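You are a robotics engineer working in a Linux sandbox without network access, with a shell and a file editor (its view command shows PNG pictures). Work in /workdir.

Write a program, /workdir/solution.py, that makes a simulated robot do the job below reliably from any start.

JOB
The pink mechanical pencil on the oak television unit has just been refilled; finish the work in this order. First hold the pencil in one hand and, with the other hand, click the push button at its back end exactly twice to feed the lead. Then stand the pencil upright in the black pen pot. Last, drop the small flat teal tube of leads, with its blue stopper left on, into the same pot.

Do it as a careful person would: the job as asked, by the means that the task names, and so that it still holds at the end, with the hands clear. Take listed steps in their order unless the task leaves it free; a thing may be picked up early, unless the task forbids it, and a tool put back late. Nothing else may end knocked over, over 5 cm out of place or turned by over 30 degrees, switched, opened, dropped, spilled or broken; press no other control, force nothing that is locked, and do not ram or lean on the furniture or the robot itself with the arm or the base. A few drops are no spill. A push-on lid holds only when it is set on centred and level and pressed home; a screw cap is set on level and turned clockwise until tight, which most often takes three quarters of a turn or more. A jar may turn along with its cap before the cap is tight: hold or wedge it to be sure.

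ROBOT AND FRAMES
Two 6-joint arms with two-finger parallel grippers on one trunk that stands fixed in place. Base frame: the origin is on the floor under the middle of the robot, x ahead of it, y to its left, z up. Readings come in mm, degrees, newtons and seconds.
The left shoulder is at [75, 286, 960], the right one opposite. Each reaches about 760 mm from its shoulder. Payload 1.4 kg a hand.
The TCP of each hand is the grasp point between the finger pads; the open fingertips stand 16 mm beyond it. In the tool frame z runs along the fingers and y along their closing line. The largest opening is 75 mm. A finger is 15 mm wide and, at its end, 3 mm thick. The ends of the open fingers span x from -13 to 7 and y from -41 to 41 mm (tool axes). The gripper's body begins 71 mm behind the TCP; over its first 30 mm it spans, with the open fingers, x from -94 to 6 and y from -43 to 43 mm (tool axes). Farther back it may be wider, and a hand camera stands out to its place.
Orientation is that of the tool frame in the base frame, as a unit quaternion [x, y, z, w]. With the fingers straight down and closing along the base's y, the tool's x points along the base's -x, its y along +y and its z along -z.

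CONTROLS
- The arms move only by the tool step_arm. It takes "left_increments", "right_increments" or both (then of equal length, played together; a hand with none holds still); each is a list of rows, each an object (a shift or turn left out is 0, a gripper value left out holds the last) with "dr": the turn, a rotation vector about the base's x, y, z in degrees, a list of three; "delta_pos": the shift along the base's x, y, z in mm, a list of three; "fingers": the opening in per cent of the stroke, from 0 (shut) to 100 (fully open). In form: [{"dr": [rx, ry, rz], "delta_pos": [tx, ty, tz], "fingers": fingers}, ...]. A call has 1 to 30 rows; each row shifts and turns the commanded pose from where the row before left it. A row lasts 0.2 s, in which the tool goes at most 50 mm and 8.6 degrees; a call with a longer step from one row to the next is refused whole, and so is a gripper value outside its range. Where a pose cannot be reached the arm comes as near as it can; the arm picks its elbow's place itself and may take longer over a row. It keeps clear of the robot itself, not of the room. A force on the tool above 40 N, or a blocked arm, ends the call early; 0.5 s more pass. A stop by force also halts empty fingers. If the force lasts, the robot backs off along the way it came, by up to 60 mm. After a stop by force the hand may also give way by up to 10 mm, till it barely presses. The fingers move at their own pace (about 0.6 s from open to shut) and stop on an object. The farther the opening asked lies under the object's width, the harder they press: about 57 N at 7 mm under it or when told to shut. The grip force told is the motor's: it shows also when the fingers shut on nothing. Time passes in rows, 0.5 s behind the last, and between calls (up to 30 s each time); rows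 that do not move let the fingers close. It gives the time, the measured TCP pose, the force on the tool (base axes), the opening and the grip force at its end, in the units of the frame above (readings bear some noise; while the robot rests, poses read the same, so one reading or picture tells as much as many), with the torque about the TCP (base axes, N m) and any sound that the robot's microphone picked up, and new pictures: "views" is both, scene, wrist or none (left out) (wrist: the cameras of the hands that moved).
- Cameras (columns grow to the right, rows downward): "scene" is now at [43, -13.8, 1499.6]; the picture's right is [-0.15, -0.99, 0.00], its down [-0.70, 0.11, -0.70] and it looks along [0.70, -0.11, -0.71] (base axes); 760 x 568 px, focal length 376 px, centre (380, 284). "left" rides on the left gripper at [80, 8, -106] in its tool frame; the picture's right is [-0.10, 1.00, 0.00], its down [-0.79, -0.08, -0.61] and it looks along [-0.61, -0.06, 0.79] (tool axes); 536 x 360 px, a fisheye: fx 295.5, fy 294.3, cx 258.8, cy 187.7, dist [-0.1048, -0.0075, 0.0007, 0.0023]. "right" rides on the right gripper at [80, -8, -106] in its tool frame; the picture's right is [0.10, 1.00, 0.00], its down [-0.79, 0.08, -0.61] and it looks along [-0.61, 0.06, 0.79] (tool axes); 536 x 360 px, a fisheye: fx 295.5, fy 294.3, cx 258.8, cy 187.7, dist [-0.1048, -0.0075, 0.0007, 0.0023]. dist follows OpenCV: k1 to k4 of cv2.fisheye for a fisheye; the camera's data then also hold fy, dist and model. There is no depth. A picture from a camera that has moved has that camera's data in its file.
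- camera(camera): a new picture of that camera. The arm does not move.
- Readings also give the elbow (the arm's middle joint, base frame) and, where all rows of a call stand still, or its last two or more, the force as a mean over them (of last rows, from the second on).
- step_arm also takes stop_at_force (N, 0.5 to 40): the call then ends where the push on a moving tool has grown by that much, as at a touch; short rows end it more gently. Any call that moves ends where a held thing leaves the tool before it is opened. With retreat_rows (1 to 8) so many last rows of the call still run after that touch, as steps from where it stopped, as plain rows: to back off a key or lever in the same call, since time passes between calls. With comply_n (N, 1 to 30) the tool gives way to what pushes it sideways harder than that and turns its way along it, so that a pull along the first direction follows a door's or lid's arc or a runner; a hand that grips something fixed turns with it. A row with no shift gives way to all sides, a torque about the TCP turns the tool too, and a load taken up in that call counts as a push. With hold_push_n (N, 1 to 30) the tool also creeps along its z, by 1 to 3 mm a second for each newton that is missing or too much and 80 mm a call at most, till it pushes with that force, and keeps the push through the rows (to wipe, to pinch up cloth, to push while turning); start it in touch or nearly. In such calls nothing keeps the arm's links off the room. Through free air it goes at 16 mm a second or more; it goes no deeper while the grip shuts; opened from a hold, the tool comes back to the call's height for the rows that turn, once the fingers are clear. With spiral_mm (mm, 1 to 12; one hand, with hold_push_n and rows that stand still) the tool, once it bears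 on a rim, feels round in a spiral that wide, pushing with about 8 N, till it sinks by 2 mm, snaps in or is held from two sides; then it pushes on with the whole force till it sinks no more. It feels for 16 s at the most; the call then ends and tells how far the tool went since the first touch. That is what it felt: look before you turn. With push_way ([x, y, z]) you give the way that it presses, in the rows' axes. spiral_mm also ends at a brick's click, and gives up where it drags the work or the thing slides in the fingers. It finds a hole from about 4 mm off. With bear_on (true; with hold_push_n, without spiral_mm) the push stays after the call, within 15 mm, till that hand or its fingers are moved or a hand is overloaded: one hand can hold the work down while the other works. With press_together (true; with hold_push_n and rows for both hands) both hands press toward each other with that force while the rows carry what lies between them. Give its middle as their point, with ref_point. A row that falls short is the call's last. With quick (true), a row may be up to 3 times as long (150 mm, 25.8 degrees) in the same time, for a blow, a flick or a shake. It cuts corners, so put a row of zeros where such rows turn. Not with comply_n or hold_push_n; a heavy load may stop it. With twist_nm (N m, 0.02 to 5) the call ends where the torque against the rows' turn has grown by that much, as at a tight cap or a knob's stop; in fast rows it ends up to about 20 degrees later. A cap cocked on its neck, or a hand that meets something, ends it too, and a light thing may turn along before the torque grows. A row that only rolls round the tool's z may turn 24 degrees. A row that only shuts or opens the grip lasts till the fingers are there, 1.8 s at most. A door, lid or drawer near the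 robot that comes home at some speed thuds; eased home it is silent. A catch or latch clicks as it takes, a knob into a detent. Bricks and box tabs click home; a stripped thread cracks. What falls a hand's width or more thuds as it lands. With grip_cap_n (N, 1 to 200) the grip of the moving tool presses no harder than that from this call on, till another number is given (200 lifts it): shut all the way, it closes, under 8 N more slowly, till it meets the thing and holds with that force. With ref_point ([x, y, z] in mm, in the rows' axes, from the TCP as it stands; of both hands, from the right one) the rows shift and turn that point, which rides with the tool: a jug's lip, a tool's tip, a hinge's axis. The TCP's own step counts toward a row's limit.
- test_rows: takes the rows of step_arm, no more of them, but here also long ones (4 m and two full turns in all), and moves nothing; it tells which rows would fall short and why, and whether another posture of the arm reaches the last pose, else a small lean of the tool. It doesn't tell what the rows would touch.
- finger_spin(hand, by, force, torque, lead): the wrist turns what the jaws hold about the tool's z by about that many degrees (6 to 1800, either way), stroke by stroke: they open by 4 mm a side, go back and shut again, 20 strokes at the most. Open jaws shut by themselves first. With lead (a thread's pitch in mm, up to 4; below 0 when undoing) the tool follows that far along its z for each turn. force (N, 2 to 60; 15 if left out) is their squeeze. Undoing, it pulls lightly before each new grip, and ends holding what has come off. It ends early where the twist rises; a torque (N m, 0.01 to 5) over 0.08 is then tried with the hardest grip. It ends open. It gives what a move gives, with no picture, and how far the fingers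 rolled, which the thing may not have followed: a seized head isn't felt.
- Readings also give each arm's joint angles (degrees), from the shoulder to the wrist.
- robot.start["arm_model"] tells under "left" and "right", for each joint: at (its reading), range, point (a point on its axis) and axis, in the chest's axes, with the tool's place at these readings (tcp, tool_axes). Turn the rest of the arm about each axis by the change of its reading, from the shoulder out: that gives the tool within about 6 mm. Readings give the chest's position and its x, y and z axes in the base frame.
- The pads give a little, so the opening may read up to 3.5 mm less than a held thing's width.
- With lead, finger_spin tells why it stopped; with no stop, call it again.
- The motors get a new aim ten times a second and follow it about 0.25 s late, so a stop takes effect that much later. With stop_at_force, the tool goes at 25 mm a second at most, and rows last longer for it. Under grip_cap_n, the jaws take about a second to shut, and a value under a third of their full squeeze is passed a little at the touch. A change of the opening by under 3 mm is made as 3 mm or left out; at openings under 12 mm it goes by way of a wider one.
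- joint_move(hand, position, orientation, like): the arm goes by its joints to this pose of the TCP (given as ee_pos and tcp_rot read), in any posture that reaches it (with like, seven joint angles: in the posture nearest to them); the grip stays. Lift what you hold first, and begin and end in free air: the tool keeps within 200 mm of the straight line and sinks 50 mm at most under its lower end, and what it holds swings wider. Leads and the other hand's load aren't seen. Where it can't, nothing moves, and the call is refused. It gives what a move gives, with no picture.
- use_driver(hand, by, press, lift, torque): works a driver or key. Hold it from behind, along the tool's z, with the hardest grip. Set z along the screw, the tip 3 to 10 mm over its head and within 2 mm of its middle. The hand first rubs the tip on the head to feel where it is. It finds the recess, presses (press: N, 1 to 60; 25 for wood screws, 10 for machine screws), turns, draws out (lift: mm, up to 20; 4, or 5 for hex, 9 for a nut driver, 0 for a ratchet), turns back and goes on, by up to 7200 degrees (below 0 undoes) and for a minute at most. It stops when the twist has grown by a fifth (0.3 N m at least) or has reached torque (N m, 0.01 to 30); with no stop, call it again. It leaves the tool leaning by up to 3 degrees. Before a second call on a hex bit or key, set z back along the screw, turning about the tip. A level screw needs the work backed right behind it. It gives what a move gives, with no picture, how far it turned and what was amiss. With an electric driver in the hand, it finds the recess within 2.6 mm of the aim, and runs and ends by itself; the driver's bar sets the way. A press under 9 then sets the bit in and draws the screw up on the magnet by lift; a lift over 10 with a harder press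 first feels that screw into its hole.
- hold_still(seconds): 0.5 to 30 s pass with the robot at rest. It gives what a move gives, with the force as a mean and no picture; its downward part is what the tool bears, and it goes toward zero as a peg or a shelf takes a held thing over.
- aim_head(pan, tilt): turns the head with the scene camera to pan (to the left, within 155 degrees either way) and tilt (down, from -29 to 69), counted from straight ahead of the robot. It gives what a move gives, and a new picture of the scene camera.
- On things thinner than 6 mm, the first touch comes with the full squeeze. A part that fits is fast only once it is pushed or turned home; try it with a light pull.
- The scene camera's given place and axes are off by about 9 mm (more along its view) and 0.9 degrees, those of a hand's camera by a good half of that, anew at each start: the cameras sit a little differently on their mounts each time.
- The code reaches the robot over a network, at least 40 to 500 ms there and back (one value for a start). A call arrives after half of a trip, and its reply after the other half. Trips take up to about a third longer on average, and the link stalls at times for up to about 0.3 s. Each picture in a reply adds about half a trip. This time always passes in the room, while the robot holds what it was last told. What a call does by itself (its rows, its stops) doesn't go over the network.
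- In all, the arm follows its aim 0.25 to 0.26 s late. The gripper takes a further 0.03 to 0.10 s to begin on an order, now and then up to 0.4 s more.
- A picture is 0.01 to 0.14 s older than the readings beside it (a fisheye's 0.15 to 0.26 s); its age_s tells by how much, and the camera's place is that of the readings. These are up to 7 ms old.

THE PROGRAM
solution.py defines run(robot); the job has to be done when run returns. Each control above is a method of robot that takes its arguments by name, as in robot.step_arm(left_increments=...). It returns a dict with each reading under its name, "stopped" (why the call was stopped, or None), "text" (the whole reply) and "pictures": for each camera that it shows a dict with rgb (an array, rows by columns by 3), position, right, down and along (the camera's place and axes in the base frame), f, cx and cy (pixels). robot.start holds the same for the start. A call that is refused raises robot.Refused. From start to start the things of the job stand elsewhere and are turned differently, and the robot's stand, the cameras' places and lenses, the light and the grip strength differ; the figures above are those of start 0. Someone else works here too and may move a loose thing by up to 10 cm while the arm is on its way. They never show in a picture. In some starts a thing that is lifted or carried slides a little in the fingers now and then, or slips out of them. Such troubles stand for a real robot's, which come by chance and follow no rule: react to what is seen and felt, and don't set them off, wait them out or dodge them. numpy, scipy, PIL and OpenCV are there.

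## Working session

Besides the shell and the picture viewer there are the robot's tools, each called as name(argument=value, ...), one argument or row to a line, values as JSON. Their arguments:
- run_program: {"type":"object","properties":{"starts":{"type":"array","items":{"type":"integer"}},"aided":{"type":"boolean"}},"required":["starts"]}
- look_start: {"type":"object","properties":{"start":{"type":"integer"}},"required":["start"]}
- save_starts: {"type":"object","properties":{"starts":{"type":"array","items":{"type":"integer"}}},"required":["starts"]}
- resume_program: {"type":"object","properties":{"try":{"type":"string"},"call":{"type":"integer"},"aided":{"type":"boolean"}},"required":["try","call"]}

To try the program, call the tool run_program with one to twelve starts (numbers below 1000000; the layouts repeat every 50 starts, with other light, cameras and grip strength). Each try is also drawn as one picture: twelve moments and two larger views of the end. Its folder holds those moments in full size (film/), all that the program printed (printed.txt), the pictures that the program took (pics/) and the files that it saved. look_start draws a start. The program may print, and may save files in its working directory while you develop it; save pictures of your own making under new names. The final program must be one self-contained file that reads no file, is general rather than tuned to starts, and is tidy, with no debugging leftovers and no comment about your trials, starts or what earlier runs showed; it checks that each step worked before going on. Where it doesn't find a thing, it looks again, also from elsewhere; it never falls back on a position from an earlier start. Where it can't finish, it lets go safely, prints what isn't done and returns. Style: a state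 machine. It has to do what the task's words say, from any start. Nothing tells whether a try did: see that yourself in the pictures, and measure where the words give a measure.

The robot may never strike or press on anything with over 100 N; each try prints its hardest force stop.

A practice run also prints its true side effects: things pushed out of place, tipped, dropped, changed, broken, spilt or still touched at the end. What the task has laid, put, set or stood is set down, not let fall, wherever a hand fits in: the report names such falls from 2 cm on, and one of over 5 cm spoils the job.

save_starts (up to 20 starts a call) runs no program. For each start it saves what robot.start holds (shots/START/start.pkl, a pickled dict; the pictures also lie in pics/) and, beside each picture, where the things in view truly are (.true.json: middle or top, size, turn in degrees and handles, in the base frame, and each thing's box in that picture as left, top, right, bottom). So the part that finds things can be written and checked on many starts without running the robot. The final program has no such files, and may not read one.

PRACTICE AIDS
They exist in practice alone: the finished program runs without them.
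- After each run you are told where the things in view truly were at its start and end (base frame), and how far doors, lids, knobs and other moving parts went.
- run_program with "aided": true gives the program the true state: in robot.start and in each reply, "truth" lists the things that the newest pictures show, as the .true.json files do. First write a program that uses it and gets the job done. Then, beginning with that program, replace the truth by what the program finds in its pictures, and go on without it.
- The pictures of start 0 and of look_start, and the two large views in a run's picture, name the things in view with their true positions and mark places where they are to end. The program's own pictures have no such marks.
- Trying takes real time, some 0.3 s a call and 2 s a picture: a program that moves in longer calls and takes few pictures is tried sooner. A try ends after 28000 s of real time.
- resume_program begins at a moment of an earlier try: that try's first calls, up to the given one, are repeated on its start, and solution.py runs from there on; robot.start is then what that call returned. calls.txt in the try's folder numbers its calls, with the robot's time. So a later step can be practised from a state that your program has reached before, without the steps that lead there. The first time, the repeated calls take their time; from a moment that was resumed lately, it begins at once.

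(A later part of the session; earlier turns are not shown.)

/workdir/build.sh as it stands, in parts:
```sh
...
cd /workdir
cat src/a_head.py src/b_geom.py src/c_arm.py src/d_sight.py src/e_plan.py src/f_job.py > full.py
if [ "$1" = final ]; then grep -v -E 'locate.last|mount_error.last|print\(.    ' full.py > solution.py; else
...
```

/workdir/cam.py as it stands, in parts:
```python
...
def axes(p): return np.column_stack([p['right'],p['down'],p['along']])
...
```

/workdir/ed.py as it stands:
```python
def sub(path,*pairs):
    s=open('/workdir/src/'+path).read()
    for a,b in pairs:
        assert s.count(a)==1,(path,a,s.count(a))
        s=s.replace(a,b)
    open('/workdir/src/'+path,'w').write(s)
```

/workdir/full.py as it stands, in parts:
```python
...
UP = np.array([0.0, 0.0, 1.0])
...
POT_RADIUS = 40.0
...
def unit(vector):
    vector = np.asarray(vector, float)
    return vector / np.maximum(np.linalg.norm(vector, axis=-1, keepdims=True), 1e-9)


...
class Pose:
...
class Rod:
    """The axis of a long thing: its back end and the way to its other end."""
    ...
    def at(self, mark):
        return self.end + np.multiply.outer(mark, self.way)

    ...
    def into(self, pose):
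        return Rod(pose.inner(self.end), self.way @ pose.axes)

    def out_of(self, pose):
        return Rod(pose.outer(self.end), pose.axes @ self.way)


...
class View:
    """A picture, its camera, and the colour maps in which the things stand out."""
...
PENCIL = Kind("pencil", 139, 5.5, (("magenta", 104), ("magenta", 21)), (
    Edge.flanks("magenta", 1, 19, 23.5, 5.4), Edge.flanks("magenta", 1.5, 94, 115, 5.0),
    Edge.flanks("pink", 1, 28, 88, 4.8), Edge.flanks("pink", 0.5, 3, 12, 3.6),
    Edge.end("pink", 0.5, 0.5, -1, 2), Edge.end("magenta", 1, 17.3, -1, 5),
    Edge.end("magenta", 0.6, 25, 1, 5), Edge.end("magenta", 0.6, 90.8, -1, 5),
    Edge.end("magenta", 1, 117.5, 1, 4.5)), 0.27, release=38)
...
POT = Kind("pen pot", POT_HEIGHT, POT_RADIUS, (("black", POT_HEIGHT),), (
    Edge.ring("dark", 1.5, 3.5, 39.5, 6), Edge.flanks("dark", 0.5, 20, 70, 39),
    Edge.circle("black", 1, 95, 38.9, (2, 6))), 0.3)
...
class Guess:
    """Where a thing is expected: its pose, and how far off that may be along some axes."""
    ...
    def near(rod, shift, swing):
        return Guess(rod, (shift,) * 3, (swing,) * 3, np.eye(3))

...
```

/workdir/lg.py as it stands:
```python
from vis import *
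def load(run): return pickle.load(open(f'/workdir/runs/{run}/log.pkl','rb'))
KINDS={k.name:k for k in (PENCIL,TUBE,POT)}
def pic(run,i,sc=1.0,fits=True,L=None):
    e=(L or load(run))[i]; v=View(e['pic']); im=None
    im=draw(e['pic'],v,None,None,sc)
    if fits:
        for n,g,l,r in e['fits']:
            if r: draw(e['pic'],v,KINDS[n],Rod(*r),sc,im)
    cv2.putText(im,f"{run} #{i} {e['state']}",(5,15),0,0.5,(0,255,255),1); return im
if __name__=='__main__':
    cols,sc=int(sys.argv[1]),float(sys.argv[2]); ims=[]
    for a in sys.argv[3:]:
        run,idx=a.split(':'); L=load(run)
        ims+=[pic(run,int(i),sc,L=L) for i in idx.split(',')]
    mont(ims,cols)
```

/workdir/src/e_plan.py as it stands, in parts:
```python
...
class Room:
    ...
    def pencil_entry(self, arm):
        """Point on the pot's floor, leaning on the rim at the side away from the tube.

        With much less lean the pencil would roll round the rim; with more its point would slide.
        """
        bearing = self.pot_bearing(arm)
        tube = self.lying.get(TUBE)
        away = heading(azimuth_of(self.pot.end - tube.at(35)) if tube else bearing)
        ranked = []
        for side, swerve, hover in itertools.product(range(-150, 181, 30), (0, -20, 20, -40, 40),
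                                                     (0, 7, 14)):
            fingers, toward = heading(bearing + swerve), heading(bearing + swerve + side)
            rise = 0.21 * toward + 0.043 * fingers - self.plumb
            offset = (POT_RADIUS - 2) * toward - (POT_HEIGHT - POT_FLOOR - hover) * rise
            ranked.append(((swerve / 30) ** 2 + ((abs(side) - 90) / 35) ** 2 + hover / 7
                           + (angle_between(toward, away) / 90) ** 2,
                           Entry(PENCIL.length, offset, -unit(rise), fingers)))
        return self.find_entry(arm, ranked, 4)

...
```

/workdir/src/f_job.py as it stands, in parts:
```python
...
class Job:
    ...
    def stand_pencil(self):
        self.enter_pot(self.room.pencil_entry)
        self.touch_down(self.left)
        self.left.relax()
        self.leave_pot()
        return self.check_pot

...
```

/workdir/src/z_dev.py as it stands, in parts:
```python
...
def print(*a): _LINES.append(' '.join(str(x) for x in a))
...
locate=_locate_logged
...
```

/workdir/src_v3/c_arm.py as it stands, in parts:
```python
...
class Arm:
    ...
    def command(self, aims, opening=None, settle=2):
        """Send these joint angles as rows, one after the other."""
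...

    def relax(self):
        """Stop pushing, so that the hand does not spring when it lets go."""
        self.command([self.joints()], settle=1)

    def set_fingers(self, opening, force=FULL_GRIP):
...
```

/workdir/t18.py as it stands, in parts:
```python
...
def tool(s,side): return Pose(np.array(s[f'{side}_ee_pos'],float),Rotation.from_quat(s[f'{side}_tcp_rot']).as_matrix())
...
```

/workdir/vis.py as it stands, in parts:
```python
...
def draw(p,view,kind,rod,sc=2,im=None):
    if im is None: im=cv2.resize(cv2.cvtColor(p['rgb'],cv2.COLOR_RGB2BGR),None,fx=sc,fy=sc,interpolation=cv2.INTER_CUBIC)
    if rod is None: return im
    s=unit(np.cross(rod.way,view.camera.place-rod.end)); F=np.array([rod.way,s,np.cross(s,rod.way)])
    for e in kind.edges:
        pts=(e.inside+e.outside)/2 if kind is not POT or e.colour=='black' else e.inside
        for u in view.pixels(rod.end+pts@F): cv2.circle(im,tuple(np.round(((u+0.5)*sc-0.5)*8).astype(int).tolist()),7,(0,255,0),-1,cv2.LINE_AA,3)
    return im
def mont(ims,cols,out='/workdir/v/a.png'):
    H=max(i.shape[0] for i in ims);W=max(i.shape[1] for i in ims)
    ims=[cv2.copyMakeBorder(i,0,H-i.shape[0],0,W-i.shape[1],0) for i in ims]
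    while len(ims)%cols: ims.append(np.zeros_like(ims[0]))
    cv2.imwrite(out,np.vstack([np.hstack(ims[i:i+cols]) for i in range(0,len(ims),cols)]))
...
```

run_program(
  starts=[320,324,432,434,208,213,219,435,204,738,543320,565533],
  aided=true,
)

```text
start 320: the program ran to its end; ended at 262 s after 135 calls; force stops 0; side effects: none; picture: runs/049_start320/film.png
truly, at the start (base frame, mm): mechanical pencil middle [550.0, -61.0, 716.0], turned 0.0 degrees; pen pot middle [682.0, 339.0, 759.0], turned -122.0 degrees; lead tube middle [550.0, 114.0, 713.0], turned 0.0 degrees
truly, at the end (base frame, mm): mechanical pencil middle [690.0, 370.0, 773.0], turned -170.0 degrees; pink pencil button middle [690.0, 387.0, 839.0], slid to -0.0 (shut 0.0, open 3.0); pen pot middle [686.0, 348.0, 759.0], turned -129.0 degrees; lead tube middle [688.0, 348.0, 734.0], turned -103.0 degrees; lead tube cap middle [658.0, 355.0, 719.0], turned -103.0 degrees; pen middle [550.0, 850.0, 715.0], turned -90.0 degrees; top grey drawer middle [521.0, 740.0, 549.0], slid to 0.0 (shut 0.0, open 400.0)
truly, parts that move: top grey drawer slides from 0 (shut) to 400 (open) mm: 0 at the start, 0 to 0 on the way, 0 at the end; pink pencil button slides from 0 (shut) to 3 (open) mm: -0 at the start, -0 to 3 on the way, -0 at the end; wood door turns from 0 (shut) to 100 (open) degrees: 0 at the start, 0 to 0 on the way, 0 at the end
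The job is done.
END t 262.4 click click

start 324: the program ran to its end; ended at 276 s after 138 calls; force stops 0; side effects: none; picture: runs/049_start324/film.png
truly, at the start (base frame, mm): mechanical pencil middle [500.0, -111.0, 716.0], turned 0.0 degrees; pen pot middle [585.0, 112.0, 759.0], turned -44.0 degrees; lead tube middle [500.0, 64.0, 713.0], turned 0.0 degrees
truly, at the end (base frame, mm): mechanical pencil middle [593.0, 138.0, 773.0], turned 153.0 degrees; pink pencil button middle [596.0, 151.0, 840.0], slid to -0.0 (shut 0.0, open 3.0); pen pot middle [586.0, 114.0, 759.0], turned -45.0 degrees; lead tube middle [585.0, 115.0, 731.0], turned 86.0 degrees; pen middle [400.0, 800.0, 715.0], turned -90.0 degrees; pen middle [500.0, 800.0, 715.0], turned -90.0 degrees; top grey drawer middle [471.0, 690.0, 549.0], slid to 0.0 (shut 0.0, open 400.0)
truly, parts that move: top grey drawer slides from 0 (shut) to 400 (open) mm: 0 at the start, 0 to 0 on the way, 0 at the end; pink pencil button slides from 0 (shut) to 3 (open) mm: -0 at the start, -0 to 3 on the way, -0 at the end; wood door turns from 0 (shut) to 100 (open) degrees: 0 at the start, 0 to 0 on the way, 0 at the end
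The job is done.
END t 275.5 click click

start 432: the program ran to its end; ended at 275 s after 140 calls; force stops 0; side effects: none; picture: runs/049_start432/film.png
truly, at the start (base frame, mm): mechanical pencil middle [450.0, -111.0, 716.0], turned 0.0 degrees; pen pot middle [606.0, 157.0, 759.0], turned -101.0 degrees; lead tube middle [450.0, 64.0, 713.0], turned 0.0 degrees; lead tube cap middle [450.0, 30.0, 713.0], turned 0.0 degrees
truly, at the end (base frame, mm): mechanical pencil middle [612.0, 181.0, 773.0], turned 173.0 degrees; pink pencil button middle [617.0, 195.0, 840.0], slid to -0.0 (shut 0.0, open 3.0); pen pot middle [607.0, 158.0, 759.0], turned -102.0 degrees; lead tube middle [608.0, 158.0, 733.0], turned -103.0 degrees; pen middle [450.0, 800.0, 715.0], turned -90.0 degrees; top grey drawer middle [421.0, 690.0, 549.0], slid to 0.0 (shut 0.0, open 400.0); lead tube cap middle [578.0, 164.0, 719.0], turned -103.0 degrees
truly, parts that move: top grey drawer slides from 0 (shut) to 400 (open) mm: 0 at the start, 0 to 0 on the way, 0 at the end; pink pencil button slides from 0 (shut) to 3 (open) mm: -0 at the start, -0 to 3 on the way, -0 at the end; wood door turns from 0 (shut) to 100 (open) degrees: 0 at the start, 0 to 0 on the way, 0 at the end
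The job is done.
END t 275.0 click click

start 434: the program ran to its end; ended at 299 s after 143 calls; force stops 0; side effects: none; picture: runs/049_start434/film.png
truly, at the start (base frame, mm): mechanical pencil middle [550.0, -161.0, 716.0], turned 0.0 degrees; pen pot middle [685.0, 235.0, 759.0], turned 90.0 degrees; lead tube middle [550.0, 14.0, 713.0], turned 0.0 degrees
truly, at the end (base frame, mm): mechanical pencil middle [685.0, 258.0, 773.0], turned -154.0 degrees; pink pencil button middle [684.0, 274.0, 839.0], slid to -0.0 (shut 0.0, open 3.0); pen pot middle [686.0, 235.0, 759.0], turned 90.0 degrees; lead tube middle [687.0, 234.0, 733.0], turned -104.0 degrees; pen middle [450.0, 750.0, 715.0], turned -90.0 degrees; pen middle [550.0, 750.0, 715.0], turned -90.0 degrees; top grey drawer middle [521.0, 640.0, 549.0], slid to 0.0 (shut 0.0, open 400.0); lead tube cap middle [657.0, 241.0, 719.0], turned -104.0 degrees
truly, parts that move: top grey drawer slides from 0 (shut) to 400 (open) mm: 0 at the start, 0 to 0 on the way, 0 at the end; pink pencil button slides from 0 (shut) to 3 (open) mm: -0 at the start, -0 to 3 on the way, -0 at the end; wood door turns from 0 (shut) to 100 (open) degrees: 0 at the start, 0 to 0 on the way, 0 at the end
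The job is done.
END t 298.9 click click

start 208: the program ran to its end; ended at 281 s after 136 calls; force stops 0; side effects: none; picture: runs/049_start208/film.png
truly, at the start (base frame, mm): mechanical pencil middle [550.0, -111.0, 716.0], turned 0.0 degrees; pen pot middle [639.0, 108.0, 759.0], turned 123.0 degrees; lead tube middle [550.0, 64.0, 713.0], turned 0.0 degrees
truly, at the end (base frame, mm): mechanical pencil middle [651.0, 139.0, 774.0], turned -170.0 degrees; pink pencil button middle [655.0, 153.0, 840.0], slid to -0.0 (shut 0.0, open 3.0); pen pot middle [643.0, 118.0, 759.0], turned 118.0 degrees; lead tube middle [645.0, 116.0, 733.0], turned -102.0 degrees; pen middle [450.0, 800.0, 715.0], turned -90.0 degrees; pen middle [550.0, 800.0, 715.0], turned -90.0 degrees; top grey drawer middle [521.0, 690.0, 549.0], slid to 0.0 (shut 0.0, open 400.0)
truly, parts that move: top grey drawer slides from 0 (shut) to 400 (open) mm: 0 at the start, 0 to 0 on the way, 0 at the end; pink pencil button slides from 0 (shut) to 3 (open) mm: -0 at the start, -0 to 3 on the way, -0 at the end; wood door turns from 0 (shut) to 100 (open) degrees: 0 at the start, 0 to 0 on the way, 0 at the end
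The job is done.
END t 280.9 click click

start 213: the program ran to its end; ended at 261 s after 130 calls; force stops 0; side effects: none; picture: runs/049_start213/film.png
truly, at the start (base frame, mm): mechanical pencil middle [450.0, -61.0, 716.0], turned 0.0 degrees; pen pot middle [513.0, 303.0, 759.0], turned 22.0 degrees; lead tube middle [450.0, 115.0, 713.0], turned 0.0 degrees; lead tube cap middle [450.0, 80.0, 713.0], turned 0.0 degrees
truly, at the end (base frame, mm): mechanical pencil middle [523.0, 330.0, 773.0], turned -171.0 degrees; pink pencil button middle [525.0, 345.0, 839.0], slid to -0.0 (shut 0.0, open 3.0); pen pot middle [523.0, 306.0, 759.0], turned 28.0 degrees; lead tube middle [525.0, 306.0, 732.0], turned -77.0 degrees; lead tube cap middle [495.0, 298.0, 719.0], turned -77.0 degrees; pen middle [450.0, 850.0, 715.0], turned -90.0 degrees; top grey drawer middle [421.0, 740.0, 549.0], slid to 0.0 (shut 0.0, open 400.0)
truly, parts that move: top grey drawer slides from 0 (shut) to 400 (open) mm: 0 at the start, 0 to 0 on the way, 0 at the end; pink pencil button slides from 0 (shut) to 3 (open) mm: -0 at the start, -0 to 3 on the way, -0 at the end; wood door turns from 0 (shut) to 100 (open) degrees: 0 at the start, 0 to 0 on the way, 0 at the end
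The job is done.
END t 261.0 click click

start 219: the program ran to its end; ended at 358 s after 162 calls; force stops 0; side effects: none; picture: runs/049_start219/film.png
truly, at the start (base frame, mm): mechanical pencil middle [550.0, -61.0, 716.0], turned 0.0 degrees; pen pot middle [645.0, 209.0, 759.0], turned 137.0 degrees; lead tube middle [550.0, 114.0, 713.0], turned 0.0 degrees
truly, at the end (base frame, mm): mechanical pencil middle [650.0, 235.0, 773.0], turned 175.0 degrees; pink pencil button middle [653.0, 249.0, 840.0], slid to -0.0 (shut 0.0, open 3.0); pen pot middle [647.0, 212.0, 759.0], turned 139.0 degrees; lead tube middle [648.0, 214.0, 733.0], turned -86.0 degrees; lead tube cap middle [617.0, 211.0, 719.0], turned -86.0 degrees; pen middle [550.0, 850.0, 715.0], turned -90.0 degrees; top grey drawer middle [521.0, 740.0, 549.0], slid to 0.0 (shut 0.0, open 400.0)
truly, parts that move: top grey drawer slides from 0 (shut) to 400 (open) mm: 0 at the start, 0 to 0 on the way, 0 at the end; pink pencil button slides from 0 (shut) to 3 (open) mm: -0 at the start, -0 to 3 on the way, -0 at the end; wood door turns from 0 (shut) to 100 (open) degrees: 0 at the start, 0 to 0 on the way, 0 at the end
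The job is done.
END t 358.0 click click

start 435: the program ran to its end; ended at 279 s after 132 calls; force stops 0; side effects: none; picture: runs/049_start435/film.png
truly, at the start (base frame, mm): mechanical pencil middle [500.0, -61.0, 716.0], turned 0.0 degrees; pen pot middle [596.0, 160.0, 759.0], turned -97.0 degrees; lead tube middle [500.0, 114.0, 713.0], turned 0.0 degrees
truly, at the end (base frame, mm): mechanical pencil middle [605.0, 191.0, 773.0], turned 118.0 degrees; pink pencil button middle [609.0, 204.0, 840.0], slid to -0.0 (shut 0.0, open 3.0); pen pot middle [598.0, 169.0, 759.0], turned -100.0 degrees; lead tube middle [597.0, 172.0, 732.0], turned 71.0 degrees; pen middle [500.0, 850.0, 715.0], turned -90.0 degrees; top grey drawer middle [471.0, 740.0, 549.0], slid to 0.0 (shut 0.0, open 400.0); lead tube cap middle [626.0, 162.0, 746.0], turned 71.0 degrees
truly, parts that move: top grey drawer slides from 0 (shut) to 400 (open) mm: 0 at the start, 0 to 0 on the way, 0 at the end; pink pencil button slides from 0 (shut) to 3 (open) mm: -0 at the start, -0 to 3 on the way, -0 at the end; wood door turns from 0 (shut) to 100 (open) degrees: 0 at the start, 0 to 0 on the way, 0 at the end
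The job is done.
END t 278.6 click click thud

start 204: the program ran to its end; ended at 266 s after 136 calls; force stops 0; side effects: none; picture: runs/049_start204/film.png
truly, at the start (base frame, mm): mechanical pencil middle [550.0, -61.0, 716.0], turned 0.0 degrees; pen pot middle [682.0, 286.0, 759.0], turned 52.0 degrees; lead tube middle [550.0, 114.0, 713.0], turned 0.0 degrees
truly, at the end (base frame, mm): mechanical pencil middle [687.0, 287.0, 764.0], turned 160.0 degrees; pink pencil button middle [696.0, 325.0, 820.0], slid to -0.0 (shut 0.0, open 3.0); pen pot middle [692.0, 287.0, 759.0], turned 55.0 degrees; lead tube middle [689.0, 288.0, 738.0], turned -56.0 degrees; pen middle [550.0, 850.0, 715.0], turned -90.0 degrees; top grey drawer middle [521.0, 740.0, 549.0], slid to 0.0 (shut 0.0, open 400.0)
truly, parts that move: top grey drawer slides from 0 (shut) to 400 (open) mm: 0 at the start, 0 to 0 on the way, 0 at the end; pink pencil button slides from 0 (shut) to 3 (open) mm: -0 at the start, -0 to 3 on the way, -0 at the end; wood door turns from 0 (shut) to 100 (open) degrees: 0 at the start, 0 to 0 on the way, 0 at the end
The job is done.
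END t 265.9 click click

start 738: the program ran to its end; ended at 281 s after 125 calls; force stops 0; side effects: none; picture: runs/049_start738/film.png
truly, at the start (base frame, mm): mechanical pencil middle [450.0, -111.0, 716.0], turned 0.0 degrees; pen pot middle [547.0, 177.0, 759.0], turned -67.0 degrees; lead tube middle [450.0, 64.0, 713.0], turned 0.0 degrees
truly, at the end (base frame, mm): mechanical pencil middle [550.0, 207.0, 773.0], turned 175.0 degrees; pink pencil button middle [551.0, 221.0, 840.0], slid to -0.0 (shut 0.0, open 3.0); pen pot middle [551.0, 184.0, 759.0], turned -69.0 degrees; lead tube middle [549.0, 184.0, 732.0], turned 81.0 degrees; pen middle [450.0, 800.0, 715.0], turned -90.0 degrees; pen middle [350.0, 800.0, 715.0], turned -90.0 degrees; top grey drawer middle [421.0, 690.0, 549.0], slid to 0.0 (shut 0.0, open 400.0); lead tube cap middle [580.0, 179.0, 746.0], turned 81.0 degrees
truly, parts that move: top grey drawer slides from 0 (shut) to 400 (open) mm: 0 at the start, 0 to 0 on the way, 0 at the end; pink pencil button slides from 0 (shut) to 3 (open) mm: -0 at the start, -0 to 3 on the way, -0 at the end; wood door turns from 0 (shut) to 100 (open) degrees: 0 at the start, 0 to 0 on the way, 0 at the end
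The job is done.
END t 281.0 click click

start 543320: the program ran to its end; ended at 281 s after 134 calls; force stops 0; side effects: none; picture: runs/049_start543320/film.png
truly, at the start (base frame, mm): mechanical pencil middle [550.0, -61.0, 716.0], turned 0.0 degrees; pen pot middle [682.0, 339.0, 759.0], turned -122.0 degrees; lead tube middle [550.0, 114.0, 713.0], turned 0.0 degrees
truly, at the end (base frame, mm): mechanical pencil middle [684.0, 349.0, 763.0], turned -127.0 degrees; pen pot middle [683.0, 349.0, 759.0], turned -127.0 degrees; lead tube middle [703.0, 352.0, 752.0], turned -28.0 degrees; pencil cap middle [644.0, 358.0, 823.0], turned -127.0 degrees; pen middle [550.0, 850.0, 715.0], turned -90.0 degrees; top grey drawer middle [521.0, 740.0, 549.0], slid to 0.0 (shut 0.0, open 400.0)
truly, parts that move: top grey drawer slides from 0 (shut) to 400 (open) mm: 0 at the start, 0 to 0 on the way, 0 at the end; pink pencil button slides from 0 (shut) to 3 (open) mm: -0 at the start, -0 to 3 on the way, -0 at the end; wood door turns from 0 (shut) to 100 (open) degrees: 0 at the start, 0 to 0 on the way, 0 at the end
The job is done.
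END t 280.8 click click

start 565533: the program ran to its end; ended at 261 s after 134 calls; force stops 0; side effects: none; picture: runs/049_start565533/film.png
truly, at the start (base frame, mm): mechanical pencil middle [550.0, -111.0, 716.0], turned 0.0 degrees; pen pot middle [659.0, 100.0, 759.0], turned -116.0 degrees; lead tube middle [550.0, 64.0, 713.0], turned 0.0 degrees
truly, at the end (base frame, mm): mechanical pencil middle [657.0, 123.0, 773.0], turned -173.0 degrees; pink pencil button middle [656.0, 139.0, 839.0], slid to -0.0 (shut 0.0, open 3.0); pen pot middle [661.0, 100.0, 759.0], turned -115.0 degrees; lead tube middle [663.0, 100.0, 734.0], turned -89.0 degrees; pen middle [450.0, 800.0, 715.0], turned -90.0 degrees; pen middle [550.0, 800.0, 715.0], turned -90.0 degrees; top grey drawer middle [521.0, 690.0, 549.0], slid to 0.0 (shut 0.0, open 400.0)
truly, parts that move: top grey drawer slides from 0 (shut) to 400 (open) mm: 0 at the start, 0 to 0 on the way, 0 at the end; pink pencil button slides from 0 (shut) to 3 (open) mm: -0 at the start, -0 to 3 on the way, -0 at the end; wood door turns from 0 (shut) to 100 (open) degrees: 0 at the start, 0 to 0 on the way, 0 at the end
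The job is done.
END t 261.0 click click
```

```bash
cd /workdir; python3 alpha.py 049
```

```text
049_start204       dip lean f/t  0.101  0.214 | tilt 35->35 tip f/t  -3.8 -35.0 rim f   3.5 lean f  0.063 alpha   -0 side   -0   90
049_start208       dip lean f/t  0.018  0.202 | tilt 12->12 tip f/t   1.5   9.6 rim f   1.7 lean f  0.002 alpha   -3 side  -17   73
049_start213       dip lean f/t  0.050  0.201 | tilt 13->13 tip f/t  -2.5  11.4 rim f  -0.1 lean f  0.025 alpha    7 side   -0   90
049_start219       dip lean f/t  0.010  0.209 | tilt 12->12 tip f/t  -1.3  10.4 rim f  -1.8 lean f -0.005 alpha    2 side  -11   79
049_start320       dip lean f/t  0.075  0.236 | tilt 14->14 tip f/t   4.7   6.6 rim f   7.1 lean f  0.025 alpha   -7 side    6   96
049_start324       dip lean f/t  0.004  0.187 | tilt 12->11 tip f/t   0.7  13.0 rim f  -2.0 lean f -0.028 alpha   -4 side  -18   72
049_start432       dip lean f/t  0.018  0.205 | tilt 12->12 tip f/t  -1.0  11.3 rim f  -0.8 lean f  0.002 alpha    2 side  -17   73
049_start434       dip lean f/t  0.045  0.223 | tilt 13->13 tip f/t   1.5   8.6 rim f   4.8 lean f  0.035 alpha   -0 side   11  101
049_start435       dip lean f/t  0.037  0.199 | tilt 13->13 tip f/t   1.6   8.6 rim f   3.5 lean f  0.020 alpha   -1 side  -11   79
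049_start543320    dip lean f/t  0.035  0.225 | tilt 35->35 tip f/t  33.3 -11.9 rim f -28.6 lean f -0.541 alpha    1 side    6   96
049_start565533    dip lean f/t  0.013  0.201 | tilt 13->13 tip f/t  -3.2   9.4 rim f  -4.5 lean f -0.013 alpha    5 side    0   90
049_start738       dip lean f/t -0.002  0.204 | tilt 12->12 tip f/t  -3.9  10.5 rim f  -6.5 lean f -0.027 alpha    5 side  -11   79
```

```bash
cd /workdir && for s in 204 543320; do echo "#### $s"; awk '/== stand_pencil/{f=1} /== check_pot/{f=0} f' runs/049_start$s/log.txt | grep -E ' P step|see#|slide' | tail -17 | cut -c5-190; done; echo; grep -n -B6 -A3 -i thud runs/049_start435/log.txt | cut -c1-170 | head -20; grep -E '^==|Setback' runs/049_start219/log.txt
```

```text
#### 204
  P step_arm t=161.9 tilt 13 btn [  9.  28. 226.] tip [-1.5 -1.9 90.7] pot [682. 286. 710.] tcp [  4.7  24.1 218.9] gap 8.7 F [-5.2, -0.6, -1.4]
  P step_arm t=163.5 tilt 14 btn [  8.  28. 212.] tip [-6.  -1.8 77. ] pot [682. 286. 710.] tcp [  3.1  21.5 205. ] gap 8.7 F [8.7, 0.5, -0.1]
ide left at [685.1 307.5 915. ] trail [ 1.   0.9 13.7] gap 8.7 q [-4 56 46 34 78  4]
see#24 left pen pot [38 38 38 38 10  9] end [689.7 286.3 816.3] way [   4    0 -100] err [9.8 0.4 8.3] tool [66.7 -1.  75.9] [65 20 73]
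  P step_arm t=167.7 tilt 14 btn [ 15.  36. 143.] tip [1.  6.2 8. ] pot [682. 286. 710.] tcp [  9.7  32.5 134.2] gap 8.7 F [-4.5, -1.2, 0.1]
  P step_arm t=169.5 tilt 14 btn [ 15.  37. 146.] tip [ 2.7  7.2 10.8] pot [682. 286. 710.] tcp [ 10.5  31.  139. ] gap 8.7 F [-3.1, -0.5, -0.8]
ide left at [692.5 317.  849. ] trail [2.4 1.5 9.6] gap 8.7 q [-5 61 52 23 77  4]
  P step_arm t=171.5 tilt 14 btn [ 12.  39. 140.] tip [1.5 7.5 5. ] pot [686. 288. 710.] tcp [  7.5  35.6 131.3] gap 8.7 F [4.0, -0.1, 2.9]
ide left at [693.5 323.6 841.3] trail [-3.6  6.3 -8.9] gap 8.7 q [-6 61 54 20 76  3]
  P step_arm t=172.7 tilt 14 btn [ 12.  40. 140.] tip [1.5 6.8 5.4] pot [688. 287. 710.] tcp [  6.8  36.7 131. ] gap 8.7 F [5.3, 1.0, 3.6]
  P step_arm t=173.9 tilt 14 btn [ 11.  40. 140.] tip [2.2 8.4 4.9] pot [690. 287. 710.] tcp [  6.2  37.  130.7] gap 8.7 F [5.7, 0.5, 3.6]
  P step_arm t=174.9 tilt 14 btn [ 10.  40. 140.] tip [1.3 6.8 5.3] pot [692. 287. 710.] tcp [  5.6  34.7 132.1] gap 8.7 F [9.8, 0.6, 0.8]
  P step_arm t=176.5 tilt 35 btn [  5.  44. 118.] tip [ -3.8 -35.    3.9] pot [692. 287. 710.] tcp [  3.3  34.6 127.9] gap 37.8 F [3.0, 0.0, 0.0]
  P step_arm t=179.1 tilt 35 btn [  5.  44. 118.] tip [ -3.8 -35.    3.9] pot [692. 287. 710.] tcp [ -8.8  39.9 149.5] gap 37.8 F [6.0, 1.4, -1.5]
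ide left at [683.2 326.9 859.5] trail [-2.   2.7  4.9] gap 37.8 q [-7 57 58 21 74  3]
  P step_arm t=181.9 tilt 35 btn [  5.  44. 118.] tip [ -3.8 -35.    3.9] pot [692. 287. 710.] tcp [-58.3  51.6 213.9] gap 37.8 F [6.8, 0.5, -0.3]
ide left at [633.7 338.6 923.9] trail [-2.8  2.1  0.7] gap 37.8 q [-9 41 71 23 72  1]
#### 543320
  P step_arm t=172.3 tilt 13 btn [  1.  25. 253.] tip [ -2.5  -5.  117.3] pot [682. 339. 710.] tcp [  1.2  21.3 239.1] gap 9.0 F [2.7, 0.6, 0.9]
  P step_arm t=174.7 tilt 13 btn [  1.  26. 220.] tip [-0.8 -5.6 84.7] pot [682. 339. 710.] tcp [  0.8  23.1 206.5] gap 9.0 F [8.3, 1.0, 0.6]
ide left at [682.8 362.1 916.5] trail [0.6 1.8 6.1] gap 9.0 q [-9 58 41 38 79  4]
see#24 left pen pot [31 31 31 31 31 31] end [686.3 345.1 810.6] way [   1    7 -100] err [5.  9.5 2.7] tool [71.6  1.9 80. ] [65 25 72]
  P step_arm t=179.7 tilt 12 btn [  3.  40. 151.] tip [ 1.2 10.  15.3] pot [682. 339. 710.] tcp [  2.7  38.2 136.6] gap 9.0 F [1.7, 0.2, 1.0]
ide left at [684.7 377.2 846.6] trail [-1.9  1.3 -8.9] gap 9.0 q [-10  60  53  23  78   2]
  P step_arm t=182.0 tilt 13 btn [  4.  42. 144.] tip [ 4.  10.4  8.6] pot [682. 345. 710.] tcp [  3.6  39.8 129.3] gap 9.0 F [-6.6, -1.7, 0.8]
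ide left at [685.6 384.8 839.3] trail [ 0.2  4.3 -6.3] gap 9.0 q [-11  61  53  22  77   2]
  P step_arm t=183.3 tilt 13 btn [  6.  40. 143.] tip [ 7.7 10.4  7.2] pot [682. 347. 710.] tcp [  5.9  38.4 128. ] gap 9.0 F [1.0, -0.6, 1.8]
  P step_arm t=184.6 tilt 13 btn [  6.  40. 141.] tip [7.7 8.7 5.6] pot [682. 348. 710.] tcp [  6.1  38.3 125.5] gap 9.0 F [-4.1, -2.4, 2.8]
  P step_arm t=185.9 tilt 13 btn [  6.  40. 140.] tip [7.8 8.4 4.7] pot [683. 349. 710.] tcp [  6.1  37.8 125.4] gap 9.0 F [-0.7, 0.1, 3.2]
  P step_arm t=187.1 tilt 13 btn [  7.  40. 142.] tip [8.7 8.7 6.6] pot [683. 349. 710.] tcp [  6.7  37.7 127.9] gap 9.0 F [5.8, 0.8, 1.1]
  P step_arm t=188.8 tilt 35 btn [-43.   9. 119.] tip [34.3 -8.6  4.8] pot [683. 349. 710.] tcp [  7.4  38.1 127.2] gap 37.9 F [2.8, 0.7, 0.8]
  P step_arm t=191.6 tilt 35 btn [-43.   9. 119.] tip [34.3 -8.6  4.8] pot [683. 349. 710.] tcp [ -4.7  43.3 152.9] gap 37.9 F [6.9, 1.2, -1.1]
ide left at [678.3 392.3 862.9] trail [-1.1  0.5  7.6] gap 37.9 q [-12  57  57  22  76   1]
  P step_arm t=194.5 tilt 35 btn [-43.   9. 119.] tip [34.3 -8.6  4.8] pot [683. 349. 710.] tcp [-55.6  49.7 212.3] gap 37.9 F [5.2, 0.9, 0.3]
ide left at [627.4 398.7 922.3] trail [-1.8  0.4  6.5] gap 37.9 q [-14  41  72  23  75  -1]

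173-      P step_arm t=258.9 tilt 13 btn [ 12.  38. 140.] tip [3.2 8.1 4.5] pot [598. 169. 710.] tcp [  7.9  -3.9 126.5] gap 11.2 F [-0.7, -0.1, 2.0]
174-  slide left at [605.9 165.1 836.5] trail [-2.1  0.8 -9.4] gap 11.2 q [ 10  43  89   2  73 -16]
175-      P camera t=None tilt 13 btn [ 12.  38. 140.] tip [3.2 8.1 4.5] pot [598. 169. 710.] tcp [  7.9  -3.9 126.5] gap 11.2 F None
176-    see#33 left pencil [63 63 63 63 38 38] end [613.6 205.1 847.3] way [ -5 -21 -98] err [ 4.3 -1.5 -1.8] tool [  2.4  37.5 -19. ] [ 68 -20  71]
177-      P step_arm t=262.7 tilt 13 btn [ 12.  38. 140.] tip [3.2 8.1 4.5] pot [598. 169. 710.] tcp [-21.   -3.7 121.9] gap 11.2 F [5.3, -0.4, -0.5]
178-  slide left at [577.  165.3 831.9] trail [-0.6 -0.4  4.2] gap 11.2 q [ 11  38  99  -2  73 -16]
179:   !! heard: thud
180-      P step_arm t=265.3 tilt 13 btn [ 12.  38. 141.] tip [ 3.3 10.1  5.1] pot [598. 169. 710.] tcp [-21.   -2.5 121.2] gap 22.2 F [0.2, 0.4, 0.4]
181-  set_fingers left at [577.  166.5 831.2] trail [-0.6 -1.6  4.9] gap 22.2 q [ 11  38  99  -2  73 -16]
182-      P step_arm t=267.8 tilt 13 btn [ 12.  38. 141.] tip [ 3.3 10.1  5.1] pot [598. 169. 710.] tcp [-19.2  -2.2 147.3] gap 22.2 F [-0.2, -1.1, -2.6]
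--
192-    patch#34 pencil 260
193-    patch#34 tube of leads 562
194-== finish t=273.1 clicks 2
195-  swing left at [414.1 501.6 867.8] trail [-1.4  2.4 -3.3] gap 22.2 q [-30  25 100  35  90   0]
196-The job is done.
197-TRUTH {'mechanical pencil': ([605.0, 191.0, 773.0], 13), 'pen pot': ([598.0, 169.0, 759.0], 0), 'lead tube': ([597.0, 172.0, 732.0], 65), 'lead tube cap': ([626.0, 16
198:END t 278.6 click click thud  
== calibrate t=0.0 clicks 0
== survey t=3.8 clicks 0
== choose t=14.9 clicks 0
== fetch t=14.9 clicks 0
== choose t=59.3 clicks 0
== click t=59.3 clicks 0
== hand_over t=112.8 clicks 2
== stand_pencil t=154.0 clicks 2
== check_pot t=192.8 clicks 2
== survey t=195.1 clicks 2
== choose t=202.1 clicks 2
== fetch t=202.1 clicks 2
== choose t=249.4 clicks 2
== put_back t=249.4 clicks 2
== survey t=268.6 clicks 2
== choose t=278.5 clicks 2
== fetch t=278.5 clicks 2
== choose t=317.9 clicks 2
== drop_tube t=317.9 clicks 2
== check_pot t=349.4 clicks 2
== finish t=352.3 clicks 2
```

```bash
cd /workdir && cat > rel.py <<'P'
import re,sys,glob,os,numpy as np
np.set_printoptions(precision=1,suppress=True,linewidth=200)
def v(s): return np.array([float(x) for x in s.split()])
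for d in sorted(d for a in sys.argv[1:] for d in glob.glob(f'/workdir/runs/{a}*')):
    try: t=open(d+'/log.txt').read()
    except Exception: continue
    end=re.search(r"'mechanical pencil': \(\[.*?\], (\d+)\)",t)
    seg=t[t.rfind('== stand_pencil'):]; seg=seg[:seg.find('== check_pot')]
    R=[dict(tilt=int(m[0]),btn=v(m[1]),tip=v(m[2]),pot=v(m[3]),tcp=v(m[4])+v(m[3]),gap=float(m[5])) for m in re.findall(r'P step_arm t=\S+ tilt (\d+) btn \[(.*?)\] tip \[(.*?)\] pot \[(.*?)\] tcp \[(.*?)\] gap (\S+)',seg)]
    k=next((i for i,r in enumerate(R) if r['gap']>11.5),None)
    if k is None: print(d,'?'); continue
    a,b,c=R[k-2],R[k-1],R[k]
    def rim(r):
        w=r['btn']-r['tip']; return np.linalg.norm((r['tip']+w*(98-r['tip'][2])/w[2])[:2])
    print(f"{os.path.basename(d):16s} before: d {b['tcp']-a['tcp']} tipz {a['tip'][2]:.0f}>{b['tip'][2]:.0f} rim {rim(a):.1f}>{rim(b):.1f} | open: d {c['tcp']-b['tcp']} tilt {b['tilt']}>{c['tilt']}>{R[-1]['tilt']}>{end and end[1]} pot {(R[-1]['pot']-R[0]['pot'])[:2]}")
P
python3 rel.py 047 048 049
```

```text
047_start510003  before: d [ 0.1 -1.7  1. ] tipz 5>5 rim 31.4>31.4 | open: d [0.  0.3 0. ] tilt 12>12>12>12 pot [7. 5.]
047_start532217  before: d [ 0.  -1.1  1.4] tipz 5>5 rim 31.8>31.8 | open: d [-0.1 -0.2  0. ] tilt 12>12>12>12 pot [2. 2.]
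047_start543320  before: d [ 0.4 -0.7  0.4] tipz 5>5 rim 30.9>30.8 | open: d [0.  0.2 0. ] tilt 14>14>35>35 pot [4. 5.]
047_start565533  before: d [-0.1 -0.8  0.5] tipz 5>5 rim 30.2>30.2 | open: d [0.1 0.1 0. ] tilt 11>35>35>35 pot [1. 2.]
048_start204     before: d [-0.1 -1.3  1. ] tipz 4>4 rim 31.7>31.5 | open: d [ 0.  -0.3  0.1] tilt 17>35>35>34 pot [6. 6.]
048_start208     before: d [ 1.1 -1.   2.3] tipz 5>7 rim 30.4>30.0 | open: d [ 0.5  0.4 -0.1] tilt 15>15>15>15 pot [1. 6.]
048_start213     before: d [ 0.9 -1.2  0.9] tipz 5>6 rim 30.8>30.5 | open: d [0.1 0.4 0.1] tilt 16>16>16>16 pot [4. 2.]
048_start219     before: d [ 0.8 -1.5  0.9] tipz 5>5 rim 30.9>31.2 | open: d [ 0.  -0.8  0.1] tilt 17>35>35>34 pot [3. 2.]
048_start320     before: d [ 0.6 -1.5  1. ] tipz 5>5 rim 31.2>31.2 | open: d [ 0.5 -0.6 -0.2] tilt 17>35>35>35 pot [1. 4.]
048_start324     before: d [ 0.  -0.4  0.3] tipz 5>5 rim 31.6>31.6 | open: d [ 1.8 -0.7  1.2] tilt 15>15>15>15 pot [1. 0.]
048_start432     before: d [ 0.8 -0.7  1.6] tipz 5>6 rim 30.5>30.4 | open: d [-0.5  0.  -0.5] tilt 15>16>16>15 pot [1. 1.]
048_start434     before: d [-0.4 -2.4  0.9] tipz 5>5 rim 31.4>31.0 | open: d [1.8 0.3 3.1] tilt 17>35>35>35 pot [2. 2.]
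048_start435     before: d [ 0.4 -1.7  0.8] tipz 5>5 rim 31.5>30.6 | open: d [0. 0. 0.] tilt 16>16>16>16 pot [4. 5.]
048_start543320  before: d [2.3 0.  1.8] tipz 5>6 rim 30.1>29.6 | open: d [-0.1  0.2 -0.2] tilt 18>35>35>35 pot [1. 3.]
048_start565533  before: d [ 0.8 -1.1  1.5] tipz 5>6 rim 31.5>31.4 | open: d [-0.1 -0.2  0. ] tilt 15>15>15>15 pot [ 3. -1.]
048_start738     before: d [ 0.  -1.1  0.3] tipz 5>5 rim 30.6>30.6 | open: d [0.2 0.1 0.2] tilt 14>14>14>14 pot [2. 3.]
049_start204     before: d [ 1.4 -2.3  1.4] tipz 5>5 rim 31.3>30.5 | open: d [-2.3 -0.1 -4.2] tilt 14>35>35>35 pot [10.  1.]
049_start208     before: d [ 0.2 -0.1  0.4] tipz 5>5 rim 29.9>29.9 | open: d [-0.4  0.  -1.3] tilt 12>12>12>12 pot [ 4. 10.]
049_start213     before: d [ 0.6 -1.   1.2] tipz 5>5 rim 31.6>31.6 | open: d [ 0.   0.1 -0.1] tilt 13>13>13>13 pot [10.  3.]
049_start219     before: d [ 0.7 -0.7  1.5] tipz 5>5 rim 30.8>30.8 | open: d [-0.4  0.2 -0.3] tilt 12>12>12>12 pot [2. 3.]
049_start320     before: d [ 1.9 -0.6  0.9] tipz 5>5 rim 31.2>31.1 | open: d [0.  0.3 0. ] tilt 14>14>14>14 pot [4. 9.]
049_start324     before: d [-0.8 -1.9  0.7] tipz 5>5 rim 31.3>32.2 | open: d [ 0.1  0.5 -0.2] tilt 11>12>12>11 pot [1. 2.]
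049_start432     before: d [-0.1 -1.   0.3] tipz 5>5 rim 31.2>31.2 | open: d [-0.1 -0.1  0.2] tilt 12>12>12>12 pot [2. 1.]
049_start434     before: d [ 0.5 -0.1  1. ] tipz 5>5 rim 31.6>31.6 | open: d [-0.3 -0.1 -0.3] tilt 13>13>13>13 pot [1. 0.]
049_start435     before: d [-0.6 -1.1  0.5] tipz 5>5 rim 30.0>29.7 | open: d [-0.3  0.  -0.2] tilt 13>13>13>13 pot [2. 9.]
049_start543320  before: d [ 0.6 -0.1  2.5] tipz 5>7 rim 30.9>30.8 | open: d [ 0.7  0.4 -0.7] tilt 13>35>35>35 pot [ 1. 10.]
049_start565533  before: d [ 0.4 -1.3  0.9] tipz 5>5 rim 30.6>31.5 | open: d [-0.1  0.4 -0.1] tilt 13>13>13>13 pot [2. 0.]
049_start738     before: d [-0.2 -0.8 -0.1] tipz 5>5 rim 30.6>30.2 | open: d [0.  0.3 0.1] tilt 12>12>12>12 pot [4. 7.]
```

```bash
cd /workdir && cat vis.py | head -30; cat > hov.py <<'P'
from lg import *
import glob,os
ims=[]
for d in sorted(glob.glob('/workdir/runs/048*')):
    run=os.path.basename(d); L=load(run)
    idx=[i for i,e in enumerate(L) if e['state']=='stand_pencil']; e=L[idx[-1]]; prev=L[idx[-2]]
    v=View(e['pic']); tool=Pose(*e['tool'])
    pot0=Rod(*[f[3] for f in prev['fits'] if f[0]=='pen pot'][-1])
    ph=[ (Rod(*f[3]),Pose(*L[i]['tool'])) for i in idx for f in L[i]['fits'] if f[0]=='pencil' and f[3]][-1]
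    pen=ph[0].into(ph[1]).out_of(tool)
    T=e['truth']; pc=np.array(T['pen pot']['centre'],float); b=np.array(T['pink pencil button']['handles'][0],float); w=unit(np.array(T['mechanical pencil']['centre'],float)-b)
    fin=unit(tool.axes[:,2]*[1,1,0]); tow=np.cross(UP,fin)
    def rel(pen,pot):
        out=[]
        for depth in (94,0):
            p=pot.at(depth); m=((p-pen.end)@pot.way)/(pen.way@pot.way); d=pen.at(m)-p; out+=[d@fin,d@tow]
        return np.array(out)
    true=rel(Rod(b,w),Rod(pc+49*UP,-UP))
    pot=locate(v,POT,Guess.near(pot0,8,0.05)); 
    pen2=locate(v,PENCIL,Guess.near(pen,5,0.05))
    first=Rod(*[f[3] for f in L[idx[0]]['fits'] if f[0]=='pen pot'][-1])
    print(run,'true',true.round(1),'old',(rel(pen,Rod(pot0.end,first.way))-true).round(1),'new',pot and (rel(pen,pot)-true).round(1),'new+pen',pot and pen2 and (rel(pen2,pot)-true).round(1))
    im=draw(e['pic'],v,None,None,1.0)
    if pot: draw(e['pic'],v,POT,pot,1.0,im)
    ims.append(im)
mont(ims[:6],3)
P
python3 hov.py
```

```text
import pickle,time,sys
exec(''.join(open(f'/workdir/src/{n}.py').read() for n in ('a_head','b_geom','c_arm','d_sight')))
np.set_printoptions(precision=2,suppress=True,linewidth=200)
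def draw(p,view,kind,rod,sc=2,im=None):
    if im is None: im=cv2.resize(cv2.cvtColor(p['rgb'],cv2.COLOR_RGB2BGR),None,fx=sc,fy=sc,interpolation=cv2.INTER_CUBIC)
    if rod is None: return im
    s=unit(np.cross(rod.way,view.camera.place-rod.end)); F=np.array([rod.way,s,np.cross(s,rod.way)])
    for e in kind.edges:
        pts=(e.inside+e.outside)/2 if kind is not POT or e.colour=='black' else e.inside
        for u in view.pixels(rod.end+pts@F): cv2.circle(im,tuple(np.round(((u+0.5)*sc-0.5)*8).astype(int).tolist()),7,(0,255,0),-1,cv2.LINE_AA,3)
    return im
def mont(ims,cols,out='/workdir/v/a.png'):
    H=max(i.shape[0] for i in ims);W=max(i.shape[1] for i in ims)
    ims=[cv2.copyMakeBorder(i,0,H-i.shape[0],0,W-i.shape[1],0) for i in ims]
    while len(ims)%cols: ims.append(np.zeros_like(ims[0]))
    cv2.imwrite(out,np.vstack([np.hstack(ims[i:i+cols]) for i in range(0,len(ims),cols)]))
def crop(im,view,pts,sc,size=(480,480)):
    c=view.pixels(np.array(pts,float)).mean(0)*sc
    return cv2.getRectSubPix(im,size,tuple(map(float,c)))
048_start204 true [ 2.2  3.2 -0.8 31.9] old [-8.7  2.4 -8.5  0.3] new [-6.8  0.3 -4.1 -2.6] new+pen [-7.2 -0.1 -4.1 -2. ]
048_start208 true [ -7.1   2.  -13.9  27.4] old [0.  3.4 3.4 3.9] new [-3.5 -1.5 -0.6  1.6] new+pen [-3.8 -1.7 -1.4  1.2]
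048_start213 true [-1.7  2.5 -3.6 30.4] old [-4.9  0.8 -6.1 -0.4] new [-6.2 -2.4 -5.   0.9] new+pen [-6.6 -2.4 -4.7  1. ]
048_start219 true [-1.   3.7 -8.  30.7] old [-2.   3.2 -0.3  1. ] new [-5.2 -3.  -0.4 -1. ] new+pen [-6.9 -3.8 -0.1 -0.8]
048_start320 true [ 1.6  3.2 -2.7 31.4] old [-5.6  0.7 -4.7 -1.2] new [-6.7 -2.1 -3.7 -2.1] new+pen [-7.6 -2.6 -4.8 -2.5]
048_start324 true [ -6.2   3.6 -13.8  28. ] old [0.3 1.8 2.2 2.8] new [-2.2 -2.3  1.3 -0. ] new+pen [-3.4 -3.2  0.3 -0.3]
048_start432 true [ -6.7   3.3 -12.7  27.6] old [2.6 3.1 3.  3.8] new [-4.7 -0.5 -4.  -0.1] new+pen [-5.2 -0.5 -4.3  0. ]
048_start434 true [ 4.7  1.8 -0.5 30.4] old [-9.   3.6 -7.7  0.3] new [-7.5  1.2 -3.5 -0.3] new+pen [-6.9  0.4 -4.7 -1.2]
048_start435 true [ -6.1   2.3 -12.6  27.3] old [1.7 3.4 4.  3.4] new [-3.1 -3.   2.5  0.4] new+pen [-3.  -3.5  2.4  0.2]
048_start543320 true [ 3.7  1.7 -3.6 29.7] old [-5.5  1.7 -3.7  0.8] new [-6.2 -2.7 -1.3 -1.4] new+pen [-7.  -2.4 -1.8 -1.4]
048_start565533 true [ -8.5   4.3 -14.6  28. ] old [0.9 6.  3.  6.4] new [-3.4 -3.5  0.7 -1.4] new+pen [-4.2 -3.7 -0.1 -1.2]
048_start738 true [ -8.9   5.6 -15.4  27. ] old [ 5.5 -1.8  8.9  4.3] new [-5.9 -3.8 -3.1 -1. ] new+pen [-6.2 -3.9 -3.2 -0.9]
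```

```bash
cd /workdir && python3 - <<'P'
from ed import sub
sub('c_arm.py',
('''    def relax(self):
        """Stop pushing, so that the hand does not spring when it lets go."""
        self.command([self.joints()], settle=1)
''','''    def relax(self, keep=0.0):
        """Push with only this share of what friction holds, so that the hand does not spring."""
        joints, lag = self.joints(), keep * self.LAG
        self.command([np.clip(self.aim, joints - lag, joints + lag)], settle=1)
'''))
sub('f_job.py',("self.left.relax()\n","self.left.relax(keep=0.8)\n"))
sub('e_plan.py',("rise = 0.21 * toward + 0.043","rise = 0.2 * toward + 0.045"),("offset = (POT_RADIUS - 2) * toward","offset = (POT_RADIUS - 3) * toward"))
P
./build.sh
```

```text
1383 full.py
```

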